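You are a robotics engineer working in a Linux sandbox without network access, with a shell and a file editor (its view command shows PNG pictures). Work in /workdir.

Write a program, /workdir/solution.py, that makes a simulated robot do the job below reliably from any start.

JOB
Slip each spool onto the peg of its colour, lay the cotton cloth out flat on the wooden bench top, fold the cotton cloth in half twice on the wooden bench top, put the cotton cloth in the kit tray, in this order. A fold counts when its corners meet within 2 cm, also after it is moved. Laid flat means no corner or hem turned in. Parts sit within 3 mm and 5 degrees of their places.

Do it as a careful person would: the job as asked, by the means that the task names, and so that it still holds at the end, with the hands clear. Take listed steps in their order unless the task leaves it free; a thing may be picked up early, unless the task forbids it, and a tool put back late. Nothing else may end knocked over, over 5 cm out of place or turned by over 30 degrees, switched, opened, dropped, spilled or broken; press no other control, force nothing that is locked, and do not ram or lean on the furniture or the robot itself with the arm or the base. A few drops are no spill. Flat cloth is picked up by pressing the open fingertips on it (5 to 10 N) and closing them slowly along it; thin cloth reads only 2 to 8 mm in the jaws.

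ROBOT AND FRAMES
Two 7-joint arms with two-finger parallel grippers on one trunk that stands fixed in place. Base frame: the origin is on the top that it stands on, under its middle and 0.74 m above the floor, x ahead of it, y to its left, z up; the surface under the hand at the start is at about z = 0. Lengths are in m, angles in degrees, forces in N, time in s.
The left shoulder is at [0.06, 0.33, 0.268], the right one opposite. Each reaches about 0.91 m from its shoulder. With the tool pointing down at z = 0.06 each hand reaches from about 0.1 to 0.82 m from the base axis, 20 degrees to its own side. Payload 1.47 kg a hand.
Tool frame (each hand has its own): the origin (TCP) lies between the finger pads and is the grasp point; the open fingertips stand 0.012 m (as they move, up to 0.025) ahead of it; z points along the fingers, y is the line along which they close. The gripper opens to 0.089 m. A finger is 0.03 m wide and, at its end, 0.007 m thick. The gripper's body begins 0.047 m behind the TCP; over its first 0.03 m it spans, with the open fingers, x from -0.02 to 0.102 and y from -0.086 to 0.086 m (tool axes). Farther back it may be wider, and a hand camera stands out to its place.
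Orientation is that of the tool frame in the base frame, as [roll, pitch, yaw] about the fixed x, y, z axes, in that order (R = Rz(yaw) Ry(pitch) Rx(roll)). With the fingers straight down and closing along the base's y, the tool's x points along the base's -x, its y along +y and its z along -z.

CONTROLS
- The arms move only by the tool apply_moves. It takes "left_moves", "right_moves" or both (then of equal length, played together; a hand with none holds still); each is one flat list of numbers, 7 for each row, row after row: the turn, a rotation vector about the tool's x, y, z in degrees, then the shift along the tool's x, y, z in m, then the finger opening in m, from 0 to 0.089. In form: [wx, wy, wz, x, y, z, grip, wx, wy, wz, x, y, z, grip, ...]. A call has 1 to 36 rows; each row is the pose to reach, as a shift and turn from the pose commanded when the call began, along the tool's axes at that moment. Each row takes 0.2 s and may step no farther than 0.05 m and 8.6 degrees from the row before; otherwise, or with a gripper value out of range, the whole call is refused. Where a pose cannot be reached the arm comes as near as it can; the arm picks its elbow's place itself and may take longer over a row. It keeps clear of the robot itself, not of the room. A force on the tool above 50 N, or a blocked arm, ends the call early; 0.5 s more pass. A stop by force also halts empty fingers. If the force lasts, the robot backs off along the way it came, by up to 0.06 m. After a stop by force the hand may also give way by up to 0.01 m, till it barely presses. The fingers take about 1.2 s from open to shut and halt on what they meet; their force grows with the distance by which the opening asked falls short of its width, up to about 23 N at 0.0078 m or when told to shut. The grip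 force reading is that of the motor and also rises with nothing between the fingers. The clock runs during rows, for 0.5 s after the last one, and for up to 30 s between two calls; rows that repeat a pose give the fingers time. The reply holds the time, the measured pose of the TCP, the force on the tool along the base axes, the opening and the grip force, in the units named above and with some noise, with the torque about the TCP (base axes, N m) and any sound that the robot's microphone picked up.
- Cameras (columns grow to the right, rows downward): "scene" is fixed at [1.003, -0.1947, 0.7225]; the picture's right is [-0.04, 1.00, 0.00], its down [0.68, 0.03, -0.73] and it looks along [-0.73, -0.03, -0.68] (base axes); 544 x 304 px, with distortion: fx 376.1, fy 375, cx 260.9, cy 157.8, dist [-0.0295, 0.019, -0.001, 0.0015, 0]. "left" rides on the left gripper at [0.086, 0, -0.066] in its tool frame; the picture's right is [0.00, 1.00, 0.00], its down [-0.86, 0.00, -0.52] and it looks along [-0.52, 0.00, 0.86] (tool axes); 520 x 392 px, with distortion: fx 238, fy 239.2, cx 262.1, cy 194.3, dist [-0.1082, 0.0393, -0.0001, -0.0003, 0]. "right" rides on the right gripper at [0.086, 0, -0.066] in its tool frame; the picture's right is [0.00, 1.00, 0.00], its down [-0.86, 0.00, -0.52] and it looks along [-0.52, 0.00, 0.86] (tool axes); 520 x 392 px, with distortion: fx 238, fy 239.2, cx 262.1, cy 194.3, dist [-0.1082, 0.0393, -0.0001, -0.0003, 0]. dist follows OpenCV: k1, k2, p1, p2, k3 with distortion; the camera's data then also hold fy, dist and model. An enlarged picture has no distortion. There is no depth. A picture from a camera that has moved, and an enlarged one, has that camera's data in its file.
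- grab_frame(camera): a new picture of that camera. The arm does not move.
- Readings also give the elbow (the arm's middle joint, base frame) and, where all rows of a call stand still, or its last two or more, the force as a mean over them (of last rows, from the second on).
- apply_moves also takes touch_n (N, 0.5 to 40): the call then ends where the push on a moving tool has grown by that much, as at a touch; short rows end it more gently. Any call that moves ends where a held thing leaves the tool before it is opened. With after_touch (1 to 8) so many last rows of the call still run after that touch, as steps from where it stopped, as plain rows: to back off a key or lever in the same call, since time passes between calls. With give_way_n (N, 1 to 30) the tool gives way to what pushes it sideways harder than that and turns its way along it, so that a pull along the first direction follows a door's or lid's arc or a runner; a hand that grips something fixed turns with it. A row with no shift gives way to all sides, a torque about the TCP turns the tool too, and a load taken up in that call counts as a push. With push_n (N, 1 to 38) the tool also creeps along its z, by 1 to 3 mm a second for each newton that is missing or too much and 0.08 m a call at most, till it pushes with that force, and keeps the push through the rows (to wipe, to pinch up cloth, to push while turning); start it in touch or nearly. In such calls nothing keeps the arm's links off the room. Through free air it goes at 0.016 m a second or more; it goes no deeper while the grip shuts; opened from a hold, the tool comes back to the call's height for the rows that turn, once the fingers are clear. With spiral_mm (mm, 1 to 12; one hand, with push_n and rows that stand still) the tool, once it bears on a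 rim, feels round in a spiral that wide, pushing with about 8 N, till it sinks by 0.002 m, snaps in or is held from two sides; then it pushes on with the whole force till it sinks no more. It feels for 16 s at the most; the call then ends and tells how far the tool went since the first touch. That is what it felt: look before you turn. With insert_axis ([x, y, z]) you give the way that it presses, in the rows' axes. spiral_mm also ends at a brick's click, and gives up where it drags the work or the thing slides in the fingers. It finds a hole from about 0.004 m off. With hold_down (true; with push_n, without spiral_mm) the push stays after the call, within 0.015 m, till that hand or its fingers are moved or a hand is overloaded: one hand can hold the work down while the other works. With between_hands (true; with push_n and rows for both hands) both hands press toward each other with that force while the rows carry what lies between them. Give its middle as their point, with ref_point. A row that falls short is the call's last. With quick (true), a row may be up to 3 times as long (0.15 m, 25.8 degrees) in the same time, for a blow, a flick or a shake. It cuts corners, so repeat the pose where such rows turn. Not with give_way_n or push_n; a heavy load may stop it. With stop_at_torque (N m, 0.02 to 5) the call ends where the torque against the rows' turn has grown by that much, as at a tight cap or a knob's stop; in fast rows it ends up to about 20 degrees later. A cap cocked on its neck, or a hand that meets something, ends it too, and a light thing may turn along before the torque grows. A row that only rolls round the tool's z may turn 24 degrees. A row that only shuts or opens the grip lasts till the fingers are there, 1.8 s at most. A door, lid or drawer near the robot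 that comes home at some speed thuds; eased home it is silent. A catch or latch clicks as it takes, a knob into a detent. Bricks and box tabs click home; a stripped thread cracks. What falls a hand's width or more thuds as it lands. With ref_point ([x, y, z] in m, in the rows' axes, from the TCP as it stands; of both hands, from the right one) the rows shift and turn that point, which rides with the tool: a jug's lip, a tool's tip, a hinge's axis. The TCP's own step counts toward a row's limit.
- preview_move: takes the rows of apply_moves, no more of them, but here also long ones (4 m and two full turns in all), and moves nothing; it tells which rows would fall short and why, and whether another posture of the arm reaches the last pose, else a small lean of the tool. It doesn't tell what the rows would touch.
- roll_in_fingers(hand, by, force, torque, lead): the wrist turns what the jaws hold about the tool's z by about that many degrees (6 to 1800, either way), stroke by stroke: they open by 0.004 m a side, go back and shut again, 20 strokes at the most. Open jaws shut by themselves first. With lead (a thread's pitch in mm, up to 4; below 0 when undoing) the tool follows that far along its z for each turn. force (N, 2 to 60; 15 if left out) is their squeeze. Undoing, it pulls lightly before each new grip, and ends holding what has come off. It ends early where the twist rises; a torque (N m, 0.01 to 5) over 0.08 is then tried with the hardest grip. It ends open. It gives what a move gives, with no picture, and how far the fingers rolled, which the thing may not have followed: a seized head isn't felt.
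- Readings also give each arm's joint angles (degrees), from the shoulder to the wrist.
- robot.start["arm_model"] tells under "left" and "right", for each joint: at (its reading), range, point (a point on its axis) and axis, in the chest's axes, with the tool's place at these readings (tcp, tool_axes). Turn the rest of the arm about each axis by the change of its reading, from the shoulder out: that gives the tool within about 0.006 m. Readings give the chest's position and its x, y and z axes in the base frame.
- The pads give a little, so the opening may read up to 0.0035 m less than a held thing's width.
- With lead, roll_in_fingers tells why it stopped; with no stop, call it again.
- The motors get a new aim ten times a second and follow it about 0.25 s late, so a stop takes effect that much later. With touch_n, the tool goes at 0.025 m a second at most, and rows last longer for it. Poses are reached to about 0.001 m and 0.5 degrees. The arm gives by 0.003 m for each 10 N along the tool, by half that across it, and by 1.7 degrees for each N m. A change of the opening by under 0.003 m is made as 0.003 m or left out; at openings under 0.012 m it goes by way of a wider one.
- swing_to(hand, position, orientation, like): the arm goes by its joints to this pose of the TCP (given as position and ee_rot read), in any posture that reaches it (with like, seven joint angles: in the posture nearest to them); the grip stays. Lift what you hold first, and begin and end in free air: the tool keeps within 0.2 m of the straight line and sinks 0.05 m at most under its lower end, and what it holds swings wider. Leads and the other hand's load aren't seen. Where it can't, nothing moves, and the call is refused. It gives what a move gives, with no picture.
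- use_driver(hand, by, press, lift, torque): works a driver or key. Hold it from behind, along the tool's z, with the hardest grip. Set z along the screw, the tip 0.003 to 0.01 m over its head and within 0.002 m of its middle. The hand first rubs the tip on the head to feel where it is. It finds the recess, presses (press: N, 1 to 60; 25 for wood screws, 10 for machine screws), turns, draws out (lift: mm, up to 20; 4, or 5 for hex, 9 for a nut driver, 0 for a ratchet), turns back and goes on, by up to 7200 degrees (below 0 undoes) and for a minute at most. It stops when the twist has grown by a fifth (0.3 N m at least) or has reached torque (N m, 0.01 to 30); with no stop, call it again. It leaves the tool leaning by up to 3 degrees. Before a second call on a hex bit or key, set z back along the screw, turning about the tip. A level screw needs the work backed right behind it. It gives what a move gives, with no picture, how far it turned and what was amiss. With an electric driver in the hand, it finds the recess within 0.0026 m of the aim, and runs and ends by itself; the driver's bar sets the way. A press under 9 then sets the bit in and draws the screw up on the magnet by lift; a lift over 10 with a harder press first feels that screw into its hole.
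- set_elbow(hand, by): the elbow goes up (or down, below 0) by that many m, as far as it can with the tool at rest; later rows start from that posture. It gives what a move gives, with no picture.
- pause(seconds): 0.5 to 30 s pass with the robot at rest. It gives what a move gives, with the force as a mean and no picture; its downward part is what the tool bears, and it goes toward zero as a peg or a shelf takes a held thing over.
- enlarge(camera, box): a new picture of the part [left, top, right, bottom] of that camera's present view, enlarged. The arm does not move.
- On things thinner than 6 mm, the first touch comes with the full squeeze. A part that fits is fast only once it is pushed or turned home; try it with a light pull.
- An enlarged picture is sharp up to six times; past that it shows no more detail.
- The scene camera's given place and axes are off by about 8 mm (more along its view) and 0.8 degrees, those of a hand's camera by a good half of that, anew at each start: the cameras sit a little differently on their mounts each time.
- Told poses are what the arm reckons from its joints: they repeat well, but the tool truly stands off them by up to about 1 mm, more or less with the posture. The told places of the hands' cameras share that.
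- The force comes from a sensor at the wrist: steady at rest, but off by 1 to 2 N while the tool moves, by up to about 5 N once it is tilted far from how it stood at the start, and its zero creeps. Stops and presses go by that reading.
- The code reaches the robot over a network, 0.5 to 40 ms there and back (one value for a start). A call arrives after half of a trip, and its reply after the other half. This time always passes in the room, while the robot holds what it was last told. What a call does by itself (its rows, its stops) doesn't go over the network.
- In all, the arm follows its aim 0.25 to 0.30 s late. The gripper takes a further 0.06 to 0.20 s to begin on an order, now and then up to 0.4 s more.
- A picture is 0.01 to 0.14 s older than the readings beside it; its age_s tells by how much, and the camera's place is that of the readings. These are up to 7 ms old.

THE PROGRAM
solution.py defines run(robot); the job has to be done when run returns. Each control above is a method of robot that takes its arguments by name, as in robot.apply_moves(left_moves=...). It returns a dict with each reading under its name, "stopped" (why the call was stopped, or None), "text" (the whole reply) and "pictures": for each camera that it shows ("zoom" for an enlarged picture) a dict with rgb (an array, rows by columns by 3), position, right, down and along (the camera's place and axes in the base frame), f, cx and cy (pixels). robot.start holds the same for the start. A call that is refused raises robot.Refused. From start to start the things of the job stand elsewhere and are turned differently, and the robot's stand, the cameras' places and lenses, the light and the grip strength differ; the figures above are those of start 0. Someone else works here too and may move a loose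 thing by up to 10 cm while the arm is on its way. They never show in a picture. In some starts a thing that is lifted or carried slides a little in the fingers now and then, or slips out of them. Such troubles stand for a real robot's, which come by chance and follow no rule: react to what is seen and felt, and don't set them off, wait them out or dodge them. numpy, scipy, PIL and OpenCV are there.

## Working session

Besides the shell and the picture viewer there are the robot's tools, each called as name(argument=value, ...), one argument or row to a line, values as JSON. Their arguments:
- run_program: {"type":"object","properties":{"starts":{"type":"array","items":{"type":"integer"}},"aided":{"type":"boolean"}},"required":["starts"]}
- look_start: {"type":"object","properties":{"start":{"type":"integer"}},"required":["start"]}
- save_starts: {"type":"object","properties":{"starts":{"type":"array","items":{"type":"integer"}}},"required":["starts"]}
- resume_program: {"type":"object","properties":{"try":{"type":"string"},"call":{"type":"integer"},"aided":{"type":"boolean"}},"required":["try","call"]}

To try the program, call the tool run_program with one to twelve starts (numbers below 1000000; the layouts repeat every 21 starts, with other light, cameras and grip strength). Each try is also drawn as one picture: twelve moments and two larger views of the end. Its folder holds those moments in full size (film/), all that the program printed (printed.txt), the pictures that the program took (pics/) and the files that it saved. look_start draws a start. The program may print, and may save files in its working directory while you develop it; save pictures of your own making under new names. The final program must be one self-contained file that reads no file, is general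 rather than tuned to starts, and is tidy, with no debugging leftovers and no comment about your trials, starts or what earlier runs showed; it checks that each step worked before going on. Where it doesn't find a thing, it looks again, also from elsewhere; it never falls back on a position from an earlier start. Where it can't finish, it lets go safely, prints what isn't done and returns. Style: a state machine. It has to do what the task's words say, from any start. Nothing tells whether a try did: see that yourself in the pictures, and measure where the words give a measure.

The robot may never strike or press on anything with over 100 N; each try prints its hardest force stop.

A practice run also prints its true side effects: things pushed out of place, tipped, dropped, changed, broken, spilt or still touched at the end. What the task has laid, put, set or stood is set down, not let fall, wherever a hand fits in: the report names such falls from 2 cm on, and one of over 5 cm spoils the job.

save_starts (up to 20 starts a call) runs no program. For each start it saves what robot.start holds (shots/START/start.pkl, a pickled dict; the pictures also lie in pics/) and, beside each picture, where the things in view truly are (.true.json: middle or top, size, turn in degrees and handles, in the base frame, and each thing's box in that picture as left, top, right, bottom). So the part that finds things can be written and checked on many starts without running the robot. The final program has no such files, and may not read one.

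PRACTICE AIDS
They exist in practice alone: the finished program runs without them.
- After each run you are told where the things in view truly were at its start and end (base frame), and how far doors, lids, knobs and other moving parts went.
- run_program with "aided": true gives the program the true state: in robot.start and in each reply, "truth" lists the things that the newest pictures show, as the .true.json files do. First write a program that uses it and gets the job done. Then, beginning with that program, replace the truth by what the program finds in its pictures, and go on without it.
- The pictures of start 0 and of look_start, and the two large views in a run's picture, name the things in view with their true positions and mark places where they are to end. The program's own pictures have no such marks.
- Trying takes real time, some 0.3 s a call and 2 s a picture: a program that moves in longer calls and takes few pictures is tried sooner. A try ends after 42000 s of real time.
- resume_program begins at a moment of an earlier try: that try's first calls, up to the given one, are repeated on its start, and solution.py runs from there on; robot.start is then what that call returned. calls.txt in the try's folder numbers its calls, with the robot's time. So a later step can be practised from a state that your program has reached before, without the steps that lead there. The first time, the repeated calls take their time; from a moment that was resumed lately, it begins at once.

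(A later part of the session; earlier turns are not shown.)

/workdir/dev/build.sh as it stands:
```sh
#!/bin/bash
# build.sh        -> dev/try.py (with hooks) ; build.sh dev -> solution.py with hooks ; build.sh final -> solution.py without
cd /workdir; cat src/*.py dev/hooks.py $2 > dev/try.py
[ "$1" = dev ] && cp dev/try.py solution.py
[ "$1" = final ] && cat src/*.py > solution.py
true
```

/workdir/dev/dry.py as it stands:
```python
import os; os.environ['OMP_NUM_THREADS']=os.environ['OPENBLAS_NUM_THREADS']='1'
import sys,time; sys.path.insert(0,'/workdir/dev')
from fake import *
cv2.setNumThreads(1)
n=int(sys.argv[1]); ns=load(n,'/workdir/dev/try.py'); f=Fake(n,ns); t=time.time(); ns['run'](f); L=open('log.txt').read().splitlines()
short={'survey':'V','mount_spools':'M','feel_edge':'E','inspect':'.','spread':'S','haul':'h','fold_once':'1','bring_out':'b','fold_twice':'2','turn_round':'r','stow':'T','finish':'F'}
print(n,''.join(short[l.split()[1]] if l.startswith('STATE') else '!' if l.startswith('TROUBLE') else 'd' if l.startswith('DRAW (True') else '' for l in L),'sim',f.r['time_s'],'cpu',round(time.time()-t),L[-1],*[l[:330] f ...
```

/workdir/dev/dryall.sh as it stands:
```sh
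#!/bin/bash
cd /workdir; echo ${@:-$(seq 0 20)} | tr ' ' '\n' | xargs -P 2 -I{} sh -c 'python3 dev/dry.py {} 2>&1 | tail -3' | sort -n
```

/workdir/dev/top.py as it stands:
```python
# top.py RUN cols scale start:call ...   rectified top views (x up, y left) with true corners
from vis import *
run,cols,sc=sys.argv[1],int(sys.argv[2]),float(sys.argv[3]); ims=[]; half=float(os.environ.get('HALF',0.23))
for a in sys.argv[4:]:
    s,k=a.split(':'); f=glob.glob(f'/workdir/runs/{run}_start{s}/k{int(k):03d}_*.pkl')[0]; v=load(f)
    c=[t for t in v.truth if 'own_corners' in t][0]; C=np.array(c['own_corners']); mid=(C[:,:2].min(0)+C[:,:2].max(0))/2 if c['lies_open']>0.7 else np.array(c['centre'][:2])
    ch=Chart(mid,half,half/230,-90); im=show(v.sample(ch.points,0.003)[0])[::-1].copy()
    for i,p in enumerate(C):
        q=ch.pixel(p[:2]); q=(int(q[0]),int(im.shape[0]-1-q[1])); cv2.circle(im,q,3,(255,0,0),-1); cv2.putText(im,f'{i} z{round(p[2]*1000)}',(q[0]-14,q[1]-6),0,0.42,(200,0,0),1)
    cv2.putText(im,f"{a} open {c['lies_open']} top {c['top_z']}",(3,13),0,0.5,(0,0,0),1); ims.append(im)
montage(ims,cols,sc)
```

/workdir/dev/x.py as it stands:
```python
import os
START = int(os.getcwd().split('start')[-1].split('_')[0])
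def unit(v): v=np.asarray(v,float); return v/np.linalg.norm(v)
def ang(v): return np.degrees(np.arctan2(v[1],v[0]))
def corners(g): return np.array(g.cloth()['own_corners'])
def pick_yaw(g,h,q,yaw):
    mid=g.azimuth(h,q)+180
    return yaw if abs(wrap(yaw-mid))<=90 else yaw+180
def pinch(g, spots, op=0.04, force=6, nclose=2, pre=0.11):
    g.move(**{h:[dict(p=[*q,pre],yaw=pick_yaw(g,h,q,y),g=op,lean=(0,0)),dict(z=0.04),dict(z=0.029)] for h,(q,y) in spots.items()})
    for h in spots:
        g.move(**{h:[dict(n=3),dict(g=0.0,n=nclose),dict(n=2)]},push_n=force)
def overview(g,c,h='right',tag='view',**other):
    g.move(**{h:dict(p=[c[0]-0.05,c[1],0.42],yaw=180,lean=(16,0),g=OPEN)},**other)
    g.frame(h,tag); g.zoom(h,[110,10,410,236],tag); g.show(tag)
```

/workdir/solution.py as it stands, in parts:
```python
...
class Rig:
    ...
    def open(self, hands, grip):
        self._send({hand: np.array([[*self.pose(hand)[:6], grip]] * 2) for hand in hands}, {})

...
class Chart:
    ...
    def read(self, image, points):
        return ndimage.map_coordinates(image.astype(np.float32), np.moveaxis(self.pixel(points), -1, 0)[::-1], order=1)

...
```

```bash
cd /workdir; sed -i "s/'finish':'F'}/'finish':'F','smooth':'m','pat':'p'}/" dev/dry.py; cat dev/seq.py | head -40; dev/build.sh; time dev/dryall.sh; for i in $(seq 0 20); do echo $i $(grep -h -E '^(STROKE)' /tmp/start$i/log.txt | sed -E "s/STROKE \((True|False), //; s/'pull', 0, ''\)//; s/'left'/L/; s/'right'/R/; s/ //g" | cut -c1-75); done
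```

```text
import sys,glob,re
run=sys.argv[1]; starts=sys.argv[2:]
for d in sorted(glob.glob(f'/workdir/runs/{run}_start*'),key=lambda d:int(d.split('start')[-1])):
    s=d.split('start')[-1]
    if starts and s not in starts: continue
    out=[];hang=''
    for l in open(d+'/log.txt'):
        w=l.split()
        if l.startswith('TRUE inspect'): out.append(f"[{w[3]}:{l.split('open')[1].split()[0]}"+(f"/{l.split('spread')[1].strip(' []'+chr(10)).split(', ')[w[1][-1]=='2']}" if w[1][-1]!='0' else '')+']')
        elif l.startswith('HANG'): hang=f' H{float(w[1]):.2f},{w[3]}'
        elif l.startswith('LAY_BY (True'):
            m=eval(l[7:]); out.append(f"L{m[1]}({m[2][0][1]}{hang})")
        elif l.startswith('DRAW (True'): out.append(f"d({eval(l[5:])[2]})")
        elif l.startswith('TROUBLE'): out.append('!<'+l[8:].split(' [')[0][:45]+'>')
        elif l.startswith('CRASH'): out.append('CRASH')
        elif l.startswith('STATE') and w[1] not in ('inspect','spread','survey','feel_edge'): out.append(dict(haul='h',fold_once='F1',bring_out='b',fold_twice='F2',turn_round='R',stow='STOW',finish='FIN',mount_spools='M').get(w[1],w[1]))
    last=[l for l in open(d+'/log.txt') if l.startswith('STATE')][-1].split()
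    print(s,' '.join(out),'t',last[3],'real',last[5],'\n')
0 VMME.Sd.S.h.m.1.b.2.r.b.T.p.F sim 376.1 cpu 18 The job is done.
1 VMME.S.h.m.1.b.2.r.b.T.p.F sim 337.0 cpu 17 The job is done.
2 VMME.S.h.m.1.b.2.r.b.T.p.F sim 331.8 cpu 17 The job is done.
3 VMME.Sd.S.h.m.1.b.2.r.b.T.p.F sim 353.2 cpu 20 The job is done.
4 VMME.S.h.m.1.b.2.r.b.T.p.F sim 336.8 cpu 15 The job is done.
5 VMME.Sd.S.h.m.1.b.2.r.b.T.p.F sim 369.7 cpu 17 The job is done.
6 VMME.Sd.S.h.m.1.b.2.r.b.T.p.F sim 365.6 cpu 18 The job is done.
7 VMME.S.h.m.1.b.2.r.b.T.p.F sim 346.9 cpu 16 The job is done.
8 VMME.S.h.m.1.b.2.r.b.T.p.F sim 324.4 cpu 16 The job is done.
9 VMME.S.h.m.1.b.2.r.b.T.p.F sim 332.0 cpu 18 The job is done.
10 VMME.S.h.m.1.b.2.r.b.T.p.F sim 339.9 cpu 16 The job is done.
11 VMME.Sd.S.h.m.1.b.2.r.b.T.p.F sim 365.6 cpu 17 The job is done.
12 VMME.S.h.m.1.b.2.r.b.T.p.F sim 340.7 cpu 16 The job is done.
13 VMME.S.h.m.1.b.2.r.b.T.p.F sim 333.4 cpu 18 The job is done.
14 VMME.S.h.m.1.b.2.r.b.T.p.F sim 325.1 cpu 16 The job is done.
15 VMME.S.h.m.1.b.2.r.b.T.p.F sim 341.4 cpu 19 The job is done.
16 VMME.S.h.m.1.b.2.r.b.T.p.F sim 330.8 cpu 16 The job is done.
17 VMME.S.h.m.1.b.2.r.b.T.p.F sim 366.1 cpu 16 The job is done.
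18 VMME.S.h.m.1.b.2.r.b.T.p.F sim 332.5 cpu 17 The job is done.
19 VMME.S.h.m.1.b.2.r.b.T.p.F sim 336.5 cpu 16 The job is done.
20 VMME.S.h.m.1.b.2.r.b.T.p.F sim 330.8 cpu 16 The job is done.
0 {L:[250,-200],R:[606,-554]}, {L:[605,-200],R:[250,-554]},'pull',0,'IKl[600,-205,35][37,-15,0,125,0,65,0] {R:[605,-200]}, {R:[250,-554]}, {L:[381,163]},
1 {L:[252,115],R:[606,-239]}, {L:[605,115],R:[252,-239]}, {L:[278,462]},
2 {L:[606,40],R:[252,-315]}, {L:[252,40],R:[606,-314]}, {L:[381,445]},
3 {L:[252,100],R:[606,-254]}, {L:[605,100],R:[252,-254]}, {L:[273,448]},
4 {L:[605,115],R:[251,-239]}, {L:[251,115],R:[605,-239]}, {L:[318,454]},
5 {L:[605,115],R:[252,-239]}, {L:[252,115],R:[606,-239]}, {L:[281,408]},
6 {L:[555,100],R:[201,-254]}, {L:[201,100],R:[555,-254]}, {L:[320,438]},
7 {L:[252,-20],R:[606,-374]}, {L:[605,-20],R:[252,-374]}, {L:[373,324]},
8 {L:[251,100],R:[605,-254]}, {L:[605,100],R:[251,-254]}, {L:[308,428]},
9 {L:[606,40],R:[252,-314]}, {L:[252,40],R:[606,-314]}, {L:[273,403]},
10 {L:[604,25],R:[249,-329]}, {L:[249,25],R:[605,-329]}, {L:[341,404]},
11 {L:[605,115],R:[252,-239]}, {L:[252,115],R:[606,-239]}, {L:[374,439]},
12 {L:[251,25],R:[607,-329]}, {L:[606,25],R:[251,-329]}, {L:[316,391]},
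13 {L:[606,55],R:[252,-299]}, {L:[252,55],R:[606,-299]}, {L:[367,451]},
14 {L:[606,85],R:[252,-269]}, {L:[252,85],R:[606,-269]}, {L:[297,411]},
15 {L:[556,55],R:[202,-299]}, {L:[202,55],R:[556,-299]}, {L:[387,376]},
16 {L:[605,85],R:[252,-269]}, {L:[252,85],R:[606,-269]}, {L:[392,445]},
17 {L:[605,70],R:[252,-284]}, {L:[252,70],R:[606,-284]}, {L:[229,364]},
18 {L:[606,115],R:[252,-239]}, {L:[252,115],R:[606,-239]}, {L:[333,402]},
19 {L:[606,55],R:[252,-299]}, {L:[252,55],R:[606,-299]}, {L:[320,405]},
20 {L:[606,115],R:[252,-239]}, {L:[252,115],R:[606,-239]}, {L:[386,402]},
real	3m4.944s
user	5m48.972s
sys	0m8.675s
```

```bash
cd /workdir; sed -i "s/finish='FIN',/finish='FIN',smooth='sm',/" dev/seq.py; echo "MAX_REAL = 3500" > /tmp/x.py; dev/build.sh dev /tmp/x.py; python3 -c "import ast;ast.parse(open('solution.py').read())"; rm -rf /tmp/src_041; cp -r src /tmp/src_041
```

```text
(no output)
```

run_program(
  starts=[105,106,107,108,110,111,112,113,115,117,124,272],
  aided=true,
)

```text
start 105: the program ran to its end; ended at 838 s after 452 calls; force stops 0; side effects: none; picture: runs/041_start105/film.png
truly, at the start (base frame, m): twine spool middle [0.4, 0.128, 0.027], turned -14.0 degrees; twine spool middle [0.386, 0.028, 0.027], turned -14.0 degrees; twine spool middle [0.524, 0.087, 0.027], turned -14.0 degrees; twine spool middle [0.476, -0.004, 0.027], turned -14.0 degrees; cotton cloth middle [0.205, -0.63, 0.023], its own corners [[0.118, -0.717, 0.009], [0.224, -0.697, 0.001], [0.267, -0.711, 0.032], [0.175, -0.555, 0.001]], 27% lying open; wooden bench top top [0.217, -0.12, 0.0], turned 90.0 degrees; kit tray top [0.444, 0.057, 0.006], turned 166.0 degrees; kit tray middle [0.437, 0.026, 0.025], turned 166.0 degrees
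truly, at the end (base frame, m): twine spool middle [0.497, -0.119, 0.027], turned -30.0 degrees; twine spool middle [0.439, -0.105, 0.027], turned -20.0 degrees; twine spool middle [0.38, -0.09, 0.027], turned -37.0 degrees; twine spool middle [0.323, -0.076, 0.027], turned -32.0 degrees; cotton cloth middle [0.43, 0.067, 0.009], its own corners [[0.367, 0.162, 0.009], [0.367, 0.166, 0.007], [0.366, 0.165, 0.007], [0.372, 0.162, 0.013]], 26% lying open; wooden bench top top [0.217, -0.12, 0.0], turned 90.0 degrees; kit tray top [0.446, 0.057, 0.006], turned 167.0 degrees; kit tray middle [0.439, 0.026, 0.025], turned 167.0 degrees

start 106: the program ran to its end; ended at 373 s after 204 calls; force stops 0; side effects: none; picture: runs/041_start106/film.png
truly, at the start (base frame, m): twine spool middle [0.298, 0.312, 0.027], turned 86.0 degrees; twine spool middle [0.398, 0.315, 0.027], turned 86.0 degrees; twine spool middle [0.316, 0.441, 0.027], turned 86.0 degrees; twine spool middle [0.414, 0.41, 0.027], turned 86.0 degrees; cotton cloth middle [0.325, -0.259, 0.025], its own corners [[0.236, -0.337, 0.003], [0.325, -0.317, 0.025], [0.4, -0.356, 0.001], [0.31, -0.148, 0.001]], 26% lying open; wooden bench top top [0.218, 0.23, 0.0], turned 90.0 degrees; kit tray top [0.36, 0.368, 0.006], turned -94.0 degrees; kit tray middle [0.391, 0.366, 0.025], turned -94.0 degrees
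truly, at the end (base frame, m): twine spool middle [0.525, 0.448, 0.027], turned 106.0 degrees; twine spool middle [0.521, 0.388, 0.027], turned 96.0 degrees; twine spool middle [0.518, 0.328, 0.027], turned 63.0 degrees; twine spool middle [0.513, 0.268, 0.027], turned 66.0 degrees; cotton cloth middle [0.351, 0.379, 0.009], its own corners [[0.265, 0.461, 0.008], [0.277, 0.466, 0.008], [0.276, 0.466, 0.007], [0.267, 0.461, 0.009]], 26% lying open; wooden bench top top [0.218, 0.23, 0.0], turned 90.0 degrees; kit tray top [0.361, 0.368, 0.006], turned -94.0 degrees; kit tray middle [0.392, 0.366, 0.025], turned -94.0 degrees

start 107: the program ran to its end; ended at 443 s after 240 calls; force stops 0; side effects: none; picture: runs/041_start107/film.png
truly, at the start (base frame, m): twine spool middle [0.406, 0.414, 0.027], turned -5.0 degrees; twine spool middle [0.407, 0.313, 0.027], turned -5.0 degrees; twine spool middle [0.535, 0.392, 0.027], turned -5.0 degrees; twine spool middle [0.501, 0.295, 0.027], turned -5.0 degrees; cotton cloth middle [0.31, -0.317, 0.024], its own corners [[0.234, -0.409, 0.004], [0.303, -0.358, 0.022], [0.433, -0.393, 0.01], [0.286, -0.225, 0.001]], 25% lying open; wooden bench top top [0.218, 0.18, 0.0], turned 90.0 degrees; kit tray top [0.461, 0.35, 0.006], turned 175.0 degrees; kit tray middle [0.458, 0.319, 0.025], turned 175.0 degrees
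truly, at the end (base frame, m): twine spool middle [0.537, 0.186, 0.027], turned -32.0 degrees; twine spool middle [0.478, 0.192, 0.027], turned -21.0 degrees; twine spool middle [0.418, 0.197, 0.027], turned -35.0 degrees; twine spool middle [0.359, 0.202, 0.027], turned -24.0 degrees; cotton cloth middle [0.435, 0.362, 0.011], its own corners [[0.366, 0.464, 0.009], [0.381, 0.451, 0.008], [0.387, 0.449, 0.008], [0.367, 0.466, 0.009]], 25% lying open; wooden bench top top [0.218, 0.18, 0.0], turned 90.0 degrees; kit tray top [0.462, 0.351, 0.006], turned 175.0 degrees; kit tray middle [0.459, 0.32, 0.025], turned 175.0 degrees

start 108: the program ran to its end; ended at 458 s after 251 calls; force stops 0; side effects: none; picture: runs/041_start108/film.png
truly, at the start (base frame, m): twine spool middle [0.243, 0.301, 0.027], turned 67.0 degrees; twine spool middle [0.339, 0.271, 0.027], turned 67.0 degrees; twine spool middle [0.303, 0.417, 0.027], turned 67.0 degrees; twine spool middle [0.385, 0.355, 0.027], turned 67.0 degrees; cotton cloth middle [0.315, -0.363, 0.024], its own corners [[0.258, -0.474, 0.001], [0.327, -0.406, 0.024], [0.368, -0.386, 0.001], [0.221, -0.314, 0.001]], 21% lying open; kit tray top [0.32, 0.333, 0.006], turned -113.0 degrees; kit tray middle [0.349, 0.321, 0.025], turned -113.0 degrees
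truly, at the end (base frame, m): twine spool middle [0.5, 0.352, 0.027], turned 79.0 degrees; twine spool middle [0.478, 0.298, 0.027], turned 74.0 degrees; twine spool middle [0.454, 0.243, 0.027], turned 34.0 degrees; twine spool middle [0.43, 0.187, 0.027], turned 42.0 degrees; cotton cloth middle [0.297, 0.332, 0.009], its own corners [[0.239, 0.437, 0.008], [0.241, 0.435, 0.007], [0.238, 0.433, 0.007], [0.246, 0.437, 0.011]], 26% lying open; wooden bench top top [0.218, 0.18, 0.0], turned 90.0 degrees; kit tray top [0.32, 0.333, 0.006], turned -113.0 degrees; kit tray middle [0.349, 0.32, 0.025], turned -113.0 degrees

start 110: the program ran to its end; ended at 409 s after 227 calls; force stops 0; side effects: none; picture: runs/041_start110/film.png
truly, at the start (base frame, m): twine spool middle [0.446, 0.281, 0.027], turned -173.0 degrees; twine spool middle [0.423, 0.378, 0.027], turned -173.0 degrees; twine spool middle [0.316, 0.273, 0.027], turned -173.0 degrees; twine spool middle [0.328, 0.376, 0.027], turned -173.0 degrees; cotton cloth middle [0.253, -0.3, 0.022], its own corners [[0.219, -0.426, 0.018], [0.294, -0.336, 0.008], [0.326, -0.326, 0.008], [0.195, -0.239, 0.001]], 23% lying open; wooden bench top top [0.218, 0.23, 0.0], turned 90.0 degrees; kit tray top [0.379, 0.331, 0.006], turned 7.0 degrees; kit tray middle [0.375, 0.362, 0.025], turned 7.0 degrees
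truly, at the end (base frame, m): twine spool middle [0.27, 0.484, 0.027], turned -129.0 degrees; twine spool middle [0.33, 0.489, 0.027], turned -151.0 degrees; twine spool middle [0.39, 0.496, 0.027], turned -135.0 degrees; twine spool middle [0.449, 0.502, 0.027], turned -160.0 degrees; cotton cloth middle [0.351, 0.339, 0.014], its own corners [[0.269, 0.412, 0.008], [0.274, 0.417, 0.007], [0.271, 0.407, 0.009], [0.273, 0.411, 0.009]], 23% lying open; wooden bench top top [0.218, 0.23, 0.0], turned 90.0 degrees; kit tray top [0.377, 0.336, 0.006], turned 6.0 degrees; kit tray middle [0.373, 0.367, 0.025], turned 6.0 degrees

start 111: the program ran to its end; ended at 1027 s after 535 calls; force stops 0; side effects: none; picture: runs/041_start111/film.png
truly, at the start (base frame, m): twine spool middle [0.376, 0.237, 0.027], turned 150.0 degrees; twine spool middle [0.416, 0.329, 0.027], turned 150.0 degrees; twine spool middle [0.268, 0.31, 0.027], turned 150.0 degrees; twine spool middle [0.339, 0.385, 0.027], turned 150.0 degrees; cotton cloth middle [0.23, -0.342, 0.025], its own corners [[0.204, -0.465, 0.001], [0.276, -0.387, 0.001], [0.287, -0.361, 0.003], [0.178, -0.259, 0.001]], 24% lying open; wooden bench top top [0.168, 0.18, 0.0], turned 90.0 degrees; kit tray top [0.353, 0.318, 0.006], turned -30.0 degrees; kit tray middle [0.368, 0.345, 0.025], turned -30.0 degrees
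truly, at the end (base frame, m): twine spool middle [0.358, 0.502, 0.027], turned -164.0 degrees; twine spool middle [0.409, 0.47, 0.027], turned 171.0 degrees; twine spool middle [0.46, 0.439, 0.027], turned 173.0 degrees; twine spool middle [0.511, 0.408, 0.027], turned 148.0 degrees; cotton cloth middle [0.343, 0.324, 0.009], its own corners [[0.31, 0.435, 0.009], [0.317, 0.44, 0.008], [0.315, 0.44, 0.007], [0.318, 0.439, 0.007]], 26% lying open; wooden bench top top [0.168, 0.18, 0.0], turned 90.0 degrees; kit tray top [0.353, 0.319, 0.006], turned -31.0 degrees; kit tray middle [0.369, 0.346, 0.025], turned -31.0 degrees

start 112: the program ran to its end; ended at 456 s after 250 calls; force stops 0; side effects: none; picture: runs/041_start112/film.png
truly, at the start (base frame, m): twine spool middle [0.463, 0.205, 0.027], turned -132.0 degrees; twine spool middle [0.382, 0.264, 0.027], turned -132.0 degrees; twine spool middle [0.369, 0.114, 0.027], turned -132.0 degrees; twine spool middle [0.311, 0.2, 0.027], turned -132.0 degrees; cotton cloth middle [0.285, -0.361, 0.022], its own corners [[0.199, -0.453, 0.001], [0.303, -0.394, 0.001], [0.412, -0.392, 0.008], [0.206, -0.273, 0.001]], 29% lying open; wooden bench top top [0.218, 0.13, 0.0], turned 90.0 degrees; kit tray top [0.38, 0.199, 0.006], turned 48.0 degrees; kit tray middle [0.356, 0.22, 0.025], turned 48.0 degrees
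truly, at the end (base frame, m): twine spool middle [0.204, 0.237, 0.027], turned -148.0 degrees; twine spool middle [0.245, 0.282, 0.027], turned -135.0 degrees; twine spool middle [0.285, 0.326, 0.027], turned -98.0 degrees; twine spool middle [0.326, 0.371, 0.027], turned -96.0 degrees; cotton cloth middle [0.374, 0.213, 0.008], its own corners [[0.367, 0.33, 0.01], [0.368, 0.327, 0.011], [0.373, 0.329, 0.007], [0.37, 0.332, 0.009]], 26% lying open; wooden bench top top [0.218, 0.13, 0.0], turned 90.0 degrees; kit tray top [0.382, 0.198, 0.006], turned 48.0 degrees; kit tray middle [0.359, 0.219, 0.025], turned 48.0 degrees

start 113: the program ran to its end; ended at 432 s after 235 calls; force stops 0; side effects: none; picture: runs/041_start113/film.png
truly, at the start (base frame, m): twine spool middle [0.391, 0.236, 0.027], turned 158.0 degrees; twine spool middle [0.418, 0.333, 0.027], turned 158.0 degrees; twine spool middle [0.274, 0.293, 0.027], turned 158.0 degrees; twine spool middle [0.334, 0.377, 0.027], turned 158.0 degrees; cotton cloth middle [0.264, -0.358, 0.026], its own corners [[0.221, -0.457, 0.001], [0.3, -0.385, 0.001], [0.396, -0.385, 0.001], [0.187, -0.276, 0.001]], 27% lying open; wooden bench top top [0.218, 0.18, 0.0], turned 90.0 degrees; kit tray top [0.357, 0.313, 0.006], turned -22.0 degrees; kit tray middle [0.368, 0.342, 0.025], turned -22.0 degrees
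truly, at the end (base frame, m): twine spool middle [0.337, 0.495, 0.027], turned -156.0 degrees; twine spool middle [0.392, 0.472, 0.027], turned -178.0 degrees; twine spool middle [0.447, 0.45, 0.027], turned -176.0 degrees; twine spool middle [0.503, 0.426, 0.027], turned 160.0 degrees; cotton cloth middle [0.344, 0.318, 0.011], its own corners [[0.31, 0.427, 0.008], [0.312, 0.425, 0.007], [0.303, 0.428, 0.009], [0.305, 0.43, 0.009]], 26% lying open; wooden bench top top [0.218, 0.18, 0.0], turned 90.0 degrees; kit tray top [0.359, 0.314, 0.006], turned -22.0 degrees; kit tray middle [0.371, 0.343, 0.025], turned -22.0 degrees

start 115: the program ran to its end; ended at 783 s after 416 calls; force stops 0; side effects: none; picture: runs/041_start115/film.png
truly, at the start (base frame, m): twine spool middle [0.357, 0.366, 0.027], turned -21.0 degrees; twine spool middle [0.331, 0.269, 0.027], turned -21.0 degrees; twine spool middle [0.475, 0.311, 0.027], turned -21.0 degrees; twine spool middle [0.416, 0.226, 0.027], turned -21.0 degrees; cotton cloth middle [0.227, -0.374, 0.025], its own corners [[0.157, -0.471, 0.001], [0.246, -0.443, 0.018], [0.344, -0.434, 0.002], [0.171, -0.297, 0.001]], 24% lying open; wooden bench top top [0.218, 0.13, 0.0], turned 90.0 degrees; kit tray top [0.392, 0.29, 0.006], turned 159.0 degrees; kit tray middle [0.381, 0.261, 0.025], turned 159.0 degrees
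truly, at the end (base frame, m): twine spool middle [0.421, 0.111, 0.027], turned -59.0 degrees; twine spool middle [0.364, 0.133, 0.027], turned -42.0 degrees; twine spool middle [0.308, 0.155, 0.027], turned -53.0 degrees; twine spool middle [0.252, 0.175, 0.027], turned -43.0 degrees; cotton cloth middle [0.37, 0.301, 0.009], its own corners [[0.315, 0.405, 0.007], [0.313, 0.404, 0.007], [0.318, 0.402, 0.009], [0.322, 0.398, 0.017]], 26% lying open; wooden bench top top [0.218, 0.13, 0.0], turned 90.0 degrees; kit tray top [0.393, 0.291, 0.006], turned 159.0 degrees; kit tray middle [0.381, 0.262, 0.025], turned 159.0 degrees

start 117: the program ran to its end; ended at 370 s after 205 calls; force stops 0; side effects: none; picture: runs/041_start117/film.png
truly, at the start (base frame, m): twine spool middle [0.453, 0.334, 0.027], turned -102.0 degrees; twine spool middle [0.353, 0.344, 0.027], turned -102.0 degrees; twine spool middle [0.417, 0.208, 0.027], turned -102.0 degrees; twine spool middle [0.324, 0.253, 0.027], turned -102.0 degrees; cotton cloth middle [0.312, -0.343, 0.026], its own corners [[0.224, -0.427, 0.013], [0.313, -0.405, 0.001], [0.407, -0.431, 0.004], [0.303, -0.241, 0.001]], 24% lying open; wooden bench top top [0.218, 0.18, 0.0], turned 90.0 degrees; kit tray top [0.384, 0.287, 0.006], turned 78.0 degrees; kit tray middle [0.353, 0.293, 0.025], turned 78.0 degrees
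truly, at the end (base frame, m): twine spool middle [0.211, 0.228, 0.027], turned -136.0 degrees; twine spool middle [0.224, 0.287, 0.027], turned -119.0 degrees; twine spool middle [0.235, 0.346, 0.027], turned -76.0 degrees; twine spool middle [0.247, 0.405, 0.027], turned -62.0 degrees; cotton cloth middle [0.366, 0.294, 0.009], its own corners [[0.297, 0.389, 0.009], [0.3, 0.39, 0.009], [0.299, 0.391, 0.007], [0.305, 0.389, 0.009]], 26% lying open; wooden bench top top [0.218, 0.18, 0.0], turned 90.0 degrees; kit tray top [0.384, 0.285, 0.006], turned 79.0 degrees; kit tray middle [0.354, 0.291, 0.025], turned 79.0 degrees

start 124: the program ran to its end; ended at 355 s after 194 calls; force stops 0; side effects: none; picture: runs/041_start124/film.png
truly, at the start (base frame, m): twine spool middle [0.308, 0.254, 0.027], turned 74.0 degrees; twine spool middle [0.407, 0.237, 0.027], turned 74.0 degrees; twine spool middle [0.353, 0.377, 0.027], turned 74.0 degrees; twine spool middle [0.442, 0.326, 0.027], turned 74.0 degrees; cotton cloth middle [0.301, -0.375, 0.021], its own corners [[0.231, -0.491, 0.01], [0.313, -0.42, 0.018], [0.417, -0.435, 0.001], [0.249, -0.281, 0.001]], 29% lying open; wooden bench top top [0.218, 0.13, 0.0], turned 90.0 degrees; kit tray top [0.381, 0.296, 0.006], turned -106.0 degrees; kit tray middle [0.411, 0.288, 0.025], turned -106.0 degrees
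truly, at the end (base frame, m): twine spool middle [0.559, 0.342, 0.027], turned 93.0 degrees; twine spool middle [0.543, 0.284, 0.027], turned 84.0 degrees; twine spool middle [0.527, 0.227, 0.027], turned 54.0 degrees; twine spool middle [0.511, 0.168, 0.027], turned 56.0 degrees; cotton cloth middle [0.347, 0.306, 0.012], its own corners [[0.294, 0.408, 0.023], [0.302, 0.406, 0.024], [0.296, 0.408, 0.021], [0.295, 0.405, 0.024]], 24% lying open; wooden bench top top [0.218, 0.13, 0.0], turned 90.0 degrees; kit tray top [0.382, 0.297, 0.006], turned -105.0 degrees; kit tray middle [0.412, 0.289, 0.025], turned -105.0 degrees

start 272: the program ran to its end; ended at 357 s after 196 calls; force stops 0; side effects: none; picture: runs/041_start272/film.png
truly, at the start (base frame, m): twine spool middle [0.507, 0.232, 0.027], turned 170.0 degrees; twine spool middle [0.514, 0.332, 0.027], turned 170.0 degrees; twine spool middle [0.38, 0.264, 0.027], turned 170.0 degrees; twine spool middle [0.422, 0.358, 0.027], turned 170.0 degrees; cotton cloth middle [0.284, -0.3, 0.026], its own corners [[0.187, -0.368, 0.001], [0.284, -0.344, 0.02], [0.389, -0.386, 0.002], [0.233, -0.181, 0.001]], 28% lying open; wooden bench top top [0.218, 0.18, 0.0], turned 90.0 degrees; kit tray top [0.458, 0.3, 0.006], turned -10.0 degrees; kit tray middle [0.463, 0.331, 0.025], turned -10.0 degrees
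truly, at the end (base frame, m): twine spool middle [0.396, 0.475, 0.027], turned -154.0 degrees; twine spool middle [0.455, 0.465, 0.027], turned -173.0 degrees; twine spool middle [0.515, 0.455, 0.027], turned -163.0 degrees; twine spool middle [0.574, 0.445, 0.027], turned 177.0 degrees; cotton cloth middle [0.436, 0.325, 0.011], its own corners [[0.386, 0.425, 0.011], [0.393, 0.424, 0.01], [0.391, 0.426, 0.01], [0.387, 0.42, 0.011]], 23% lying open; wooden bench top top [0.218, 0.18, 0.0], turned 90.0 degrees; kit tray top [0.458, 0.303, 0.006], turned -10.0 degrees; kit tray middle [0.463, 0.334, 0.025], turned -10.0 degrees
```

```bash
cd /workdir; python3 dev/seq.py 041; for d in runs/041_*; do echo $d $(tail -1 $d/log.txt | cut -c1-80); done
```

```text
105 M M [81:0.27] d(0.62) [93:0.52] !<the cloth slipped out of the fingers> [119:0.22] d(0.0) [129:0.23] !<no safe path> [152:0.24] !<stopped in row 7 (left hand): the held thing > [182:0.16] d(0.08) [193:0.16] d(0.03) [208:0.17] L0(#3:0.9 H0.23,253) [227:0.25] h [237:0.26] L180(#3:1.4 H0.20,333) [251:0.3] L0(fresh0:1.6 H0.19,261) [270:0.31] h [284:0.31] L180(#1:1.6 H0.35,303) [306:0.72] h [319:0.96] L0(#0:0.9 H0.30,326) [333:0.82] h [346:0.99] sm [371:0.98] F1 [387:0.5/8] b [394:0.49/7] F2 [410:0.25/11] R [420:0.26/9] b [427:0.26/9] STOW [441:0.26/10] pat [451:0.26/9] FIN t 835.1 real 2417 

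106 M M [73:0.26] L0(#0:2.2 H0.28,332) [91:0.82] h [104:0.99] sm [121:1.0] F1 [137:0.5/10] b [144:0.51/15] F2 [163:0.27/15] R [172:0.27/17] b [179:0.26/18] STOW [193:0.26/12] pat [203:0.26/13] FIN t 371.1 real 1073 

107 M M [72:0.25] L0(#0:1.7 H0.25,263) [91:0.53] L180(#0:2.1 H0.31,244) [110:0.62] L180(#0:3.2 H0.31,330) [128:0.76] h [141:0.98] sm [158:0.99] F1 [174:0.52/10] b [181:0.51/16] F2 [199:0.27/13] R [208:0.26/13] b [215:0.27/14] STOW [229:0.23/12] pat [239:0.25/26] FIN t 441.8 real 1282 

108 M M [73:0.21] d(0.12) [83:0.27] L0(#0:1.7 H0.22,323) [101:0.59] h [114:0.88] L0(#0:3.1 H0.26,333) [132:0.82] h [145:1.0] sm [162:1.0] F1 [174:0.53/8] b [181:0.52/14] F2 [199:0.26/9] R [208:0.26/7] b [215:0.26/12] STOW [243:0.26/10] pat [250:0.26/10] FIN t 456.2 real 1300 

110 M M [78:0.23] L180(#1:0.8 H0.20,215) [95:0.37] L180(#0:2.1 H0.28,325) [113:0.7] h [126:0.99] sm [147:0.99] F1 [163:0.5/9] b [170:0.5/8] F2 [189:0.26/5] R [198:0.26/7] b [205:0.26/15] STOW [219:0.23/11] pat [226:0.23/11] FIN t 407.1 real 1211 

111 M M [74:0.24] L0(#1:1.4 H0.14,320) [93:0.39] L180(#0:1.3 H0.25,289) [112:0.44] L0(fresh0:1.6 H0.23,251) [131:0.36] L180(#0:2.7 H0.18,339) [149:0.35] L0(fresh0:1.6 H0.22,240) [168:0.33] L0(#0:1.9 H0.17,327) [186:0.36] h [199:0.36] L0(#1:1.8 H0.17,349) [217:0.28] L0(fresh0:2.2 H0.18,257) [236:0.29] L180(#0:1.3 H0.26,258) [255:0.33] L0(fresh1:1.6 H0.20,240) [274:0.33] L180(#0:1.7 H0.12,346) [292:0.28] L180(#0:2.0 H0.30,295) [311:0.6] h [324:0.9] h [337:0.91] L0(#0:3.7 H0.32,330) [355:0.71] h [368:0.94] L0(#0:2.4 H0.31,313) [386:0.8] h [399:1.0] L0(#0:1.1 H0.30,313) [417:0.82] h [430:1.0] sm [451:1.0] F1 [467:0.5/10] b [474:0.5/14] F2 [492:0.26/16] R [504:0.26/17] b [511:0.26/23] STOW [527:0.26/10] pat [534:0.26/9] FIN t 1025.8 real 2937 

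112 M M [73:0.29] L0(#0:2.2 H0.31,314) [87:0.8] h [100:0.98] sm [117:0.98] L180(#0:0.7 H0.26,328) [136:0.74] h [149:1.0] sm [166:1.0] F1 [182:0.49/5] b [189:0.5/19] F2 [207:0.27/8] R [216:0.26/10] b [223:0.26/17] STOW [239:0.26/7] pat [249:0.26/7] FIN t 453.9 real 1228 

113 M M [72:0.27] L0(#0:2.5 H0.27,284) [91:0.65] h [104:0.85] L0(#0:3.7 H0.29,330) [122:0.82] h [135:0.99] sm [156:0.98] F1 [172:0.52/9] b [179:0.5/9] F2 [197:0.26/12] R [206:0.26/16] b [213:0.27/18] STOW [227:0.26/10] pat [234:0.26/10] FIN t 430.7 real 1245 

115 M M [77:0.24] L0(#0:2.2 H0.30,344) [95:0.77] h [108:0.98] sm [125:0.98] F1 [141:0.52/8] b [148:0.52/12] F2 [166:0.26/8] R [175:0.26/6] b [182:0.25/7] STOW [196:0.23/7] pat [206:0.25/17] b !<the end of the cloth is out of reach> [209:0.25/17] b !<the end of the cloth is out of reach> [211:0.25/17] b !<the end of the cloth is out of reach> [213:0.25/17] L0(fresh1:4.0 H0.12,195) [236:0.3] L180(#0:1.9 H0.11,346) [254:0.41] L180(#0:1.9 H0.28,271) [273:0.54] h [286:0.85] L0(#0:3.5 H0.32,329) [304:0.84] h [317:1.0] sm [334:1.0] F1 [350:0.51/2] b [357:0.52/4] F2 [375:0.26/7] R [384:0.26/7] b [391:0.26/24] STOW [405:0.26/15] pat [415:0.26/15] FIN t 780.6 real 2124 

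117 M M [75:0.24] L0(#0:1.9 H0.30,342) [93:0.8] h [106:1.0] sm [123:1.0] F1 [139:0.52/8] b [146:0.52/15] F2 [164:0.26/8] R [173:0.26/7] b [180:0.25/8] STOW [194:0.26/8] pat [204:0.26/8] FIN t 367.8 real 1124 

124 M M [71:0.29] L0(#0:2.5 H0.31,321) [89:0.77] h [102:0.98] sm [119:0.98] F1 [135:0.52/9] b [142:0.51/13] F2 [160:0.26/12] R [169:0.26/12] b [176:0.26/13] STOW [190:0.24/8] pat [193:0.24/8] FIN t 353.2 real 1116 

272 M M [70:0.28] L0(#0:3.2 H0.30,338) [88:0.81] h [101:1.0] sm [118:1.0] F1 [130:0.51/9] b [137:0.5/16] F2 [155:0.25/9] R [164:0.26/9] b [171:0.25/11] STOW [185:0.23/7] pat [195:0.23/7] FIN t 355.0 real 1097 

runs/041_start105 The job is done.
runs/041_start106 The job is done.
runs/041_start107 The job is done.
runs/041_start108 The job is done.
runs/041_start110 The job is done.
runs/041_start111 The job is done.
runs/041_start112 The job is done.
runs/041_start113 The job is done.
runs/041_start115 The job is done.
runs/041_start117 The job is done.
runs/041_start124 The job is done.
runs/041_start272 The job is done.
```

```bash
cd /workdir; for d in runs/041_*; do echo == $d; grep -E '^(DRAGGED|TRUE (clamp|k=|landed))' $d/log.txt | cut -c1-150; done
```

```text
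== runs/041_start105
TRUE clamp call 398 [[286, -358, 5], [643, -350, 18], [646, -347, 15], [290, -353, 1]] open 0.49 top 0.018 spread [8, 360]
DRAGGED [287, -355] -5.0
TRUE k=.82 call 400 [[285, -358, 7], [357, -352, 89], [350, -345, 91], [289, -353, 1]] open 0.28 top 0.091 spread [10, 111]
TRUE landed call 402 [[284, -357, 6], [291, -349, 34], [281, -345, 31], [288, -353, 1]] open 0.25 top 0.034 spread [11, 33]
== runs/041_start106
TRUE clamp call 150 [[282, -146, 3], [636, -143, 16], [642, -140, 13], [291, -143, 2]] open 0.51 top 0.02 spread [10, 360]
DRAGGED [287, -150] 6.5
TRUE k=.82 call 152 [[283, -146, 3], [363, -142, 85], [354, -135, 88], [291, -143, 2]] open 0.3 top 0.088 spread [12, 115]
TRUE landed call 154 [[282, -146, 3], [309, -139, 32], [297, -136, 29], [291, -143, 2]] open 0.27 top 0.035 spread [13, 40]
== runs/041_start107
TRUE clamp call 187 [[294, -150, 1], [635, -139, 16], [644, -137, 15], [301, -151, 1]] open 0.49 top 0.017 spread [9, 351]
DRAGGED [285, -148] 14.7
TRUE k=.82 call 189 [[294, -150, 1], [363, -144, 86], [351, -138, 92], [301, -151, 1]] open 0.28 top 0.092 spread [15, 110]
TRUE landed call 191 [[294, -150, 1], [317, -139, 33], [301, -137, 32], [301, -151, 1]] open 0.27 top 0.033 spread [16, 41]
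== runs/041_start108
TRUE clamp call 187 [[290, -147, 1], [641, -137, 19], [646, -132, 15], [295, -145, 1]] open 0.5 top 0.02 spread [8, 357]
DRAGGED [287, -142] 5.0
TRUE k=.82 call 189 [[289, -147, 1], [360, -140, 89], [351, -131, 90], [295, -145, 1]] open 0.28 top 0.09 spread [13, 113]
TRUE landed call 191 [[289, -147, 1], [305, -135, 36], [293, -129, 32], [295, -146, 1]] open 0.25 top 0.036 spread [14, 40]
== runs/041_start110
TRUE clamp call 176 [[646, -139, 15], [639, -137, 12], [286, -146, 1], [290, -147, 1]] open 0.5 top 0.021 spread [8, 360]
DRAGGED [285, -151] 3.0
TRUE k=.82 call 178 [[352, -141, 91], [354, -138, 88], [286, -146, 1], [289, -147, 1]] open 0.28 top 0.091 spread [5, 112]
TRUE landed call 180 [[292, -141, 33], [294, -138, 31], [285, -145, 1], [289, -147, 1]] open 0.26 top 0.035 spread [4, 33]
== runs/041_start111
TRUE clamp call 480 [[233, -205, 2], [240, -205, 7], [596, -203, 16], [588, -199, 12]] open 0.5 top 0.021 spread [10, 363]
DRAGGED [233, -208] 8.5
TRUE k=.82 call 482 [[233, -204, 2], [240, -205, 7], [302, -200, 89], [305, -196, 85]] open 0.28 top 0.093 spread [9, 111]
TRUE landed call 484 [[233, -204, 2], [239, -205, 7], [247, -199, 33], [249, -193, 29]] open 0.26 top 0.036 spread [8, 34]
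== runs/041_start112
TRUE clamp call 195 [[293, -208, 2], [294, -206, 1], [643, -194, 13], [643, -199, 18]] open 0.49 top 0.018 spread [7, 350]
DRAGGED [290, -208] 8.6
TRUE k=.82 call 197 [[293, -208, 2], [294, -206, 1], [354, -195, 88], [358, -202, 89]] open 0.28 top 0.089 spread [8, 109]
TRUE landed call 199 [[293, -208, 2], [294, -206, 1], [301, -195, 29], [306, -201, 34]] open 0.27 top 0.034 spread [9, 35]
== runs/041_start113
TRUE clamp call 185 [[646, -129, 15], [637, -131, 14], [285, -136, 1], [292, -135, 2]] open 0.5 top 0.02 spread [9, 361]
DRAGGED [287, -139] 5.1
TRUE k=.82 call 187 [[357, -130, 90], [361, -131, 89], [285, -136, 1], [292, -135, 2]] open 0.29 top 0.09 spread [7, 116]
TRUE landed call 189 [[301, -128, 33], [304, -128, 33], [284, -136, 1], [290, -135, 2]] open 0.26 top 0.034 spread [6, 39]
== runs/041_start115
TRUE clamp call 154 [[295, -168, 6], [639, -156, 17], [646, -151, 14], [301, -165, 4]] open 0.5 top 0.019 spread [9, 352]
DRAGGED [290, -167] 6.8
TRUE k=.82 call 156 [[295, -168, 6], [364, -162, 89], [353, -153, 91], [301, -165, 4]] open 0.28 top 0.091 spread [14, 108]
TRUE landed call 158 [[295, -168, 6], [311, -160, 34], [298, -155, 31], [301, -165, 4]] open 0.26 top 0.034 spread [14, 33]
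TRUE clamp call 363 [[644, -153, 13], [643, -156, 16], [289, -161, 2], [291, -160, 1]] open 0.5 top 0.02 spread [4, 355]
DRAGGED [287, -163] 3.1
TRUE k=.82 call 365 [[351, -151, 88], [356, -156, 87], [289, -161, 3], [291, -160, 1]] open 0.29 top 0.09 spread [7, 108]
TRUE landed call 367 [[292, -151, 31], [299, -154, 34], [289, -161, 3], [291, -160, 1]] open 0.26 top 0.034 spread [8, 34]
== runs/041_start117
TRUE clamp call 152 [[288, -142, 1], [641, -140, 18], [645, -136, 15], [294, -143, 1]] open 0.51 top 0.018 spread [6, 357]
DRAGGED [287, -142] 5.4
TRUE k=.82 call 154 [[288, -142, 1], [360, -138, 88], [352, -131, 90], [294, -143, 1]] open 0.29 top 0.09 spread [11, 113]
TRUE landed call 156 [[288, -142, 1], [303, -135, 36], [292, -130, 33], [294, -143, 1]] open 0.26 top 0.036 spread [12, 39]
== runs/041_start124
TRUE clamp call 148 [[287, -147, 1], [639, -141, 17], [645, -137, 13], [296, -143, 1]] open 0.5 top 0.02 spread [10, 358]
DRAGGED [288, -145] 7.0
TRUE k=.82 call 150 [[287, -147, 1], [362, -140, 87], [353, -132, 90], [296, -143, 1]] open 0.28 top 0.09 spread [12, 114]
TRUE landed call 152 [[287, -147, 1], [309, -135, 33], [297, -131, 30], [296, -143, 1]] open 0.25 top 0.033 spread [13, 41]
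== runs/041_start272
TRUE clamp call 143 [[286, -148, 2], [640, -143, 16], [644, -139, 12], [292, -146, 1]] open 0.49 top 0.019 spread [7, 358]
DRAGGED [286, -148] 5.1
TRUE k=.82 call 145 [[285, -148, 1], [359, -142, 88], [351, -135, 90], [291, -146, 1]] open 0.28 top 0.09 spread [11, 114]
TRUE landed call 147 [[285, -148, 1], [303, -140, 33], [292, -136, 29], [291, -146, 1]] open 0.25 top 0.034 spread [12, 38]
```

```bash
cd /workdir; for d in runs/041_*; do echo == $d; grep -E '^(STOW|SEEN inspect2|TRUE inspect2)' $d/log.txt | awk '/^STOW/{p=1;n=0} p{print; n++} n>=3{p=0}' | cut -c1-200; done; cd dev; HALF=0.21 python3 top.py 041 4 0.9 105:440 106:192 107:228 108:242 110:218 111:526 112:238 113:226 115:195 117:193 124:189 272:184
```

```text
== runs/041_start105
STOW ([446, 58], -14, [167.0, -10.0, -44.0])
SEEN inspect2 area 0.252 cut 0 ('corners', [[493, -43], [539, 134], [366, 169], [322, -4]], 'sides', [176, 183, 176, 179], 'gaps', [2, 3, 2, 3]) -> pat
TRUE inspect2 call 441 [[367, 162, 9], [367, 166, 7], [366, 165, 7], [372, 161, 14]] open 0.26 top 0.022 spread [4, 10]
== runs/041_start106
STOW ([360, 369], 86, [177.0, -3.0, -45.0])
SEEN inspect2 area 0.253 cut 0 ('corners', [[432, 281], [437, 463], [256, 468], [258, 292]], 'sides', [175, 182, 181, 176], 'gaps', [1, 2, 7, 1]) -> pat
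TRUE inspect2 call 193 [[266, 461, 10], [277, 466, 13], [277, 466, 12], [267, 461, 12]] open 0.26 top 0.027 spread [2, 12]
== runs/041_start107
STOW ([463, 353], -6, [174.0, -5.0, -45.0])
SEEN inspect2 area 0.236 cut 0 ('corners', [[513, 247], [535, 436], [372, 451], [352, 278]], 'sides', [163, 190, 163, 174], 'gaps', [4, 2, 2, 0]) -> pat
TRUE inspect2 call 229 [[372, 447, 19], [384, 447, 18], [384, 447, 17], [377, 447, 20]] open 0.23 top 0.028 spread [5, 12]
== runs/041_start108
STOW ([318, 333], 67, [165.0, -11.0, -43.0])
SEEN inspect2 area 0.249 cut 0 ('corners', [[356, 215], [401, 392], [235, 435], [186, 266]], 'sides', [178, 183, 172, 176], 'gaps', [3, 3, 0, 4]) -> pat
TRUE inspect2 call 243 [[239, 437, 8], [241, 435, 7], [238, 433, 7], [246, 437, 11]] open 0.26 top 0.022 spread [4, 10]
== runs/041_start110
STOW ([380, 330], -173, [-172.0, 5.0, -33.0])
SEEN inspect2 area 0.228 cut 0 ('corners', [[440, 252], [420, 436], [266, 416], [280, 239]], 'sides', [161, 186, 155, 177], 'gaps', [3, 2, 3, 1]) -> pat
TRUE inspect2 call 219 [[269, 412, 8], [274, 417, 7], [271, 407, 9], [273, 411, 9]] open 0.23 top 0.035 spread [4, 11]
== runs/041_start111
STOW ([353, 309], 150, [151.0, -16.0, -29.0])
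SEEN inspect2 area 0.25 cut 0 ('corners', [[372, 193], [463, 350], [310, 439], [221, 291]], 'sides', [180, 181, 177, 172], 'gaps', [3, 1, 3, 4]) -> pat
TRUE inspect2 call 527 [[310, 435, 11], [317, 439, 10], [315, 440, 9], [318, 439, 7]] open 0.26 top 0.02 spread [3, 10]
== runs/041_start112
STOW ([384, 198], -132, [138.0, -30.0, -34.0])
SEEN inspect2 area 0.252 cut 0 ('corners', [[375, 82], [499, 216], [366, 336], [248, 205]], 'sides', [177, 182, 179, 176], 'gaps', [2, 2, 3, 5]) -> pat
TRUE inspect2 call 239 [[367, 330, 11], [368, 327, 12], [373, 329, 7], [370, 332, 10]] open 0.26 top 0.02 spread [4, 7]
== runs/041_start113
STOW ([359, 314], 158, [158.0, -12.0, -31.0])
SEEN inspect2 area 0.253 cut 0 ('corners', [[388, 193], [456, 365], [299, 432], [224, 272]], 'sides', [182, 186, 171, 177], 'gaps', [3, 2, 3, 5]) -> pat
TRUE inspect2 call 227 [[311, 427, 8], [312, 426, 7], [303, 428, 10], [305, 430, 9]] open 0.26 top 0.026 spread [3, 10]
== runs/041_start115
STOW ([384, 290], -19, [161.0, -14.0, -43.0])
SEEN inspect2 area 0.235 cut 0 ('corners', [[410, 183], [474, 358], [322, 404], [253, 243]], 'sides', [168, 186, 159, 176], 'gaps', [2, 4, 4, 3]) -> pat
TRUE inspect2 call 196 [[324, 403, 25], [328, 402, 25], [329, 403, 24], [326, 397, 24]] open 0.23 top 0.036 spread [4, 7]
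STOW ([383, 290], -19, [162.0, -14.0, -43.0])
SEEN inspect2 area 0.254 cut 0 ('corners', [[423, 182], [483, 357], [314, 408], [257, 241]], 'sides', [176, 185, 177, 176], 'gaps', [2, 3, 2, 1]) -> pat
TRUE inspect2 call 405 [[315, 405, 7], [313, 404, 7], [318, 402, 11], [322, 398, 18]] open 0.26 top 0.021 spread [6, 15]
== runs/041_start117
STOW ([385, 285], -102, [169.0, -9.0, -44.0])
SEEN inspect2 area 0.251 cut 0 ('corners', [[432, 184], [471, 361], [296, 392], [261, 220]], 'sides', [175, 182, 178, 176], 'gaps', [1, 4, 2, 0]) -> pat
TRUE inspect2 call 194 [[297, 389, 9], [300, 390, 9], [299, 391, 7], [305, 389, 10]] open 0.26 top 0.021 spread [3, 8]
== runs/041_start124
STOW ([383, 300], 75, [166.0, -11.0, -43.0])
SEEN inspect2 area 0.241 cut 0 ('corners', [[402, 193], [452, 367], [282, 414], [251, 237]], 'sides', [157, 180, 176, 180], 'gaps', [1, 2, 3, 2]) -> pat
TRUE inspect2 call 190 [[294, 408, 23], [302, 406, 24], [296, 408, 21], [295, 405, 24]] open 0.24 top 0.029 spread [3, 8]
== runs/041_start272
STOW ([458, 305], 170, [170.0, -6.0, -32.0])
SEEN inspect2 area 0.231 cut 0 ('corners', [[489, 208], [542, 387], [384, 428], [338, 263]], 'sides', [161, 187, 163, 171], 'gaps', [4, 1, 1, 1]) -> pat
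TRUE inspect2 call 185 [[386, 424, 12], [393, 424, 12], [391, 425, 11], [387, 420, 13]] open 0.23 top 0.037 spread [4, 7]
```

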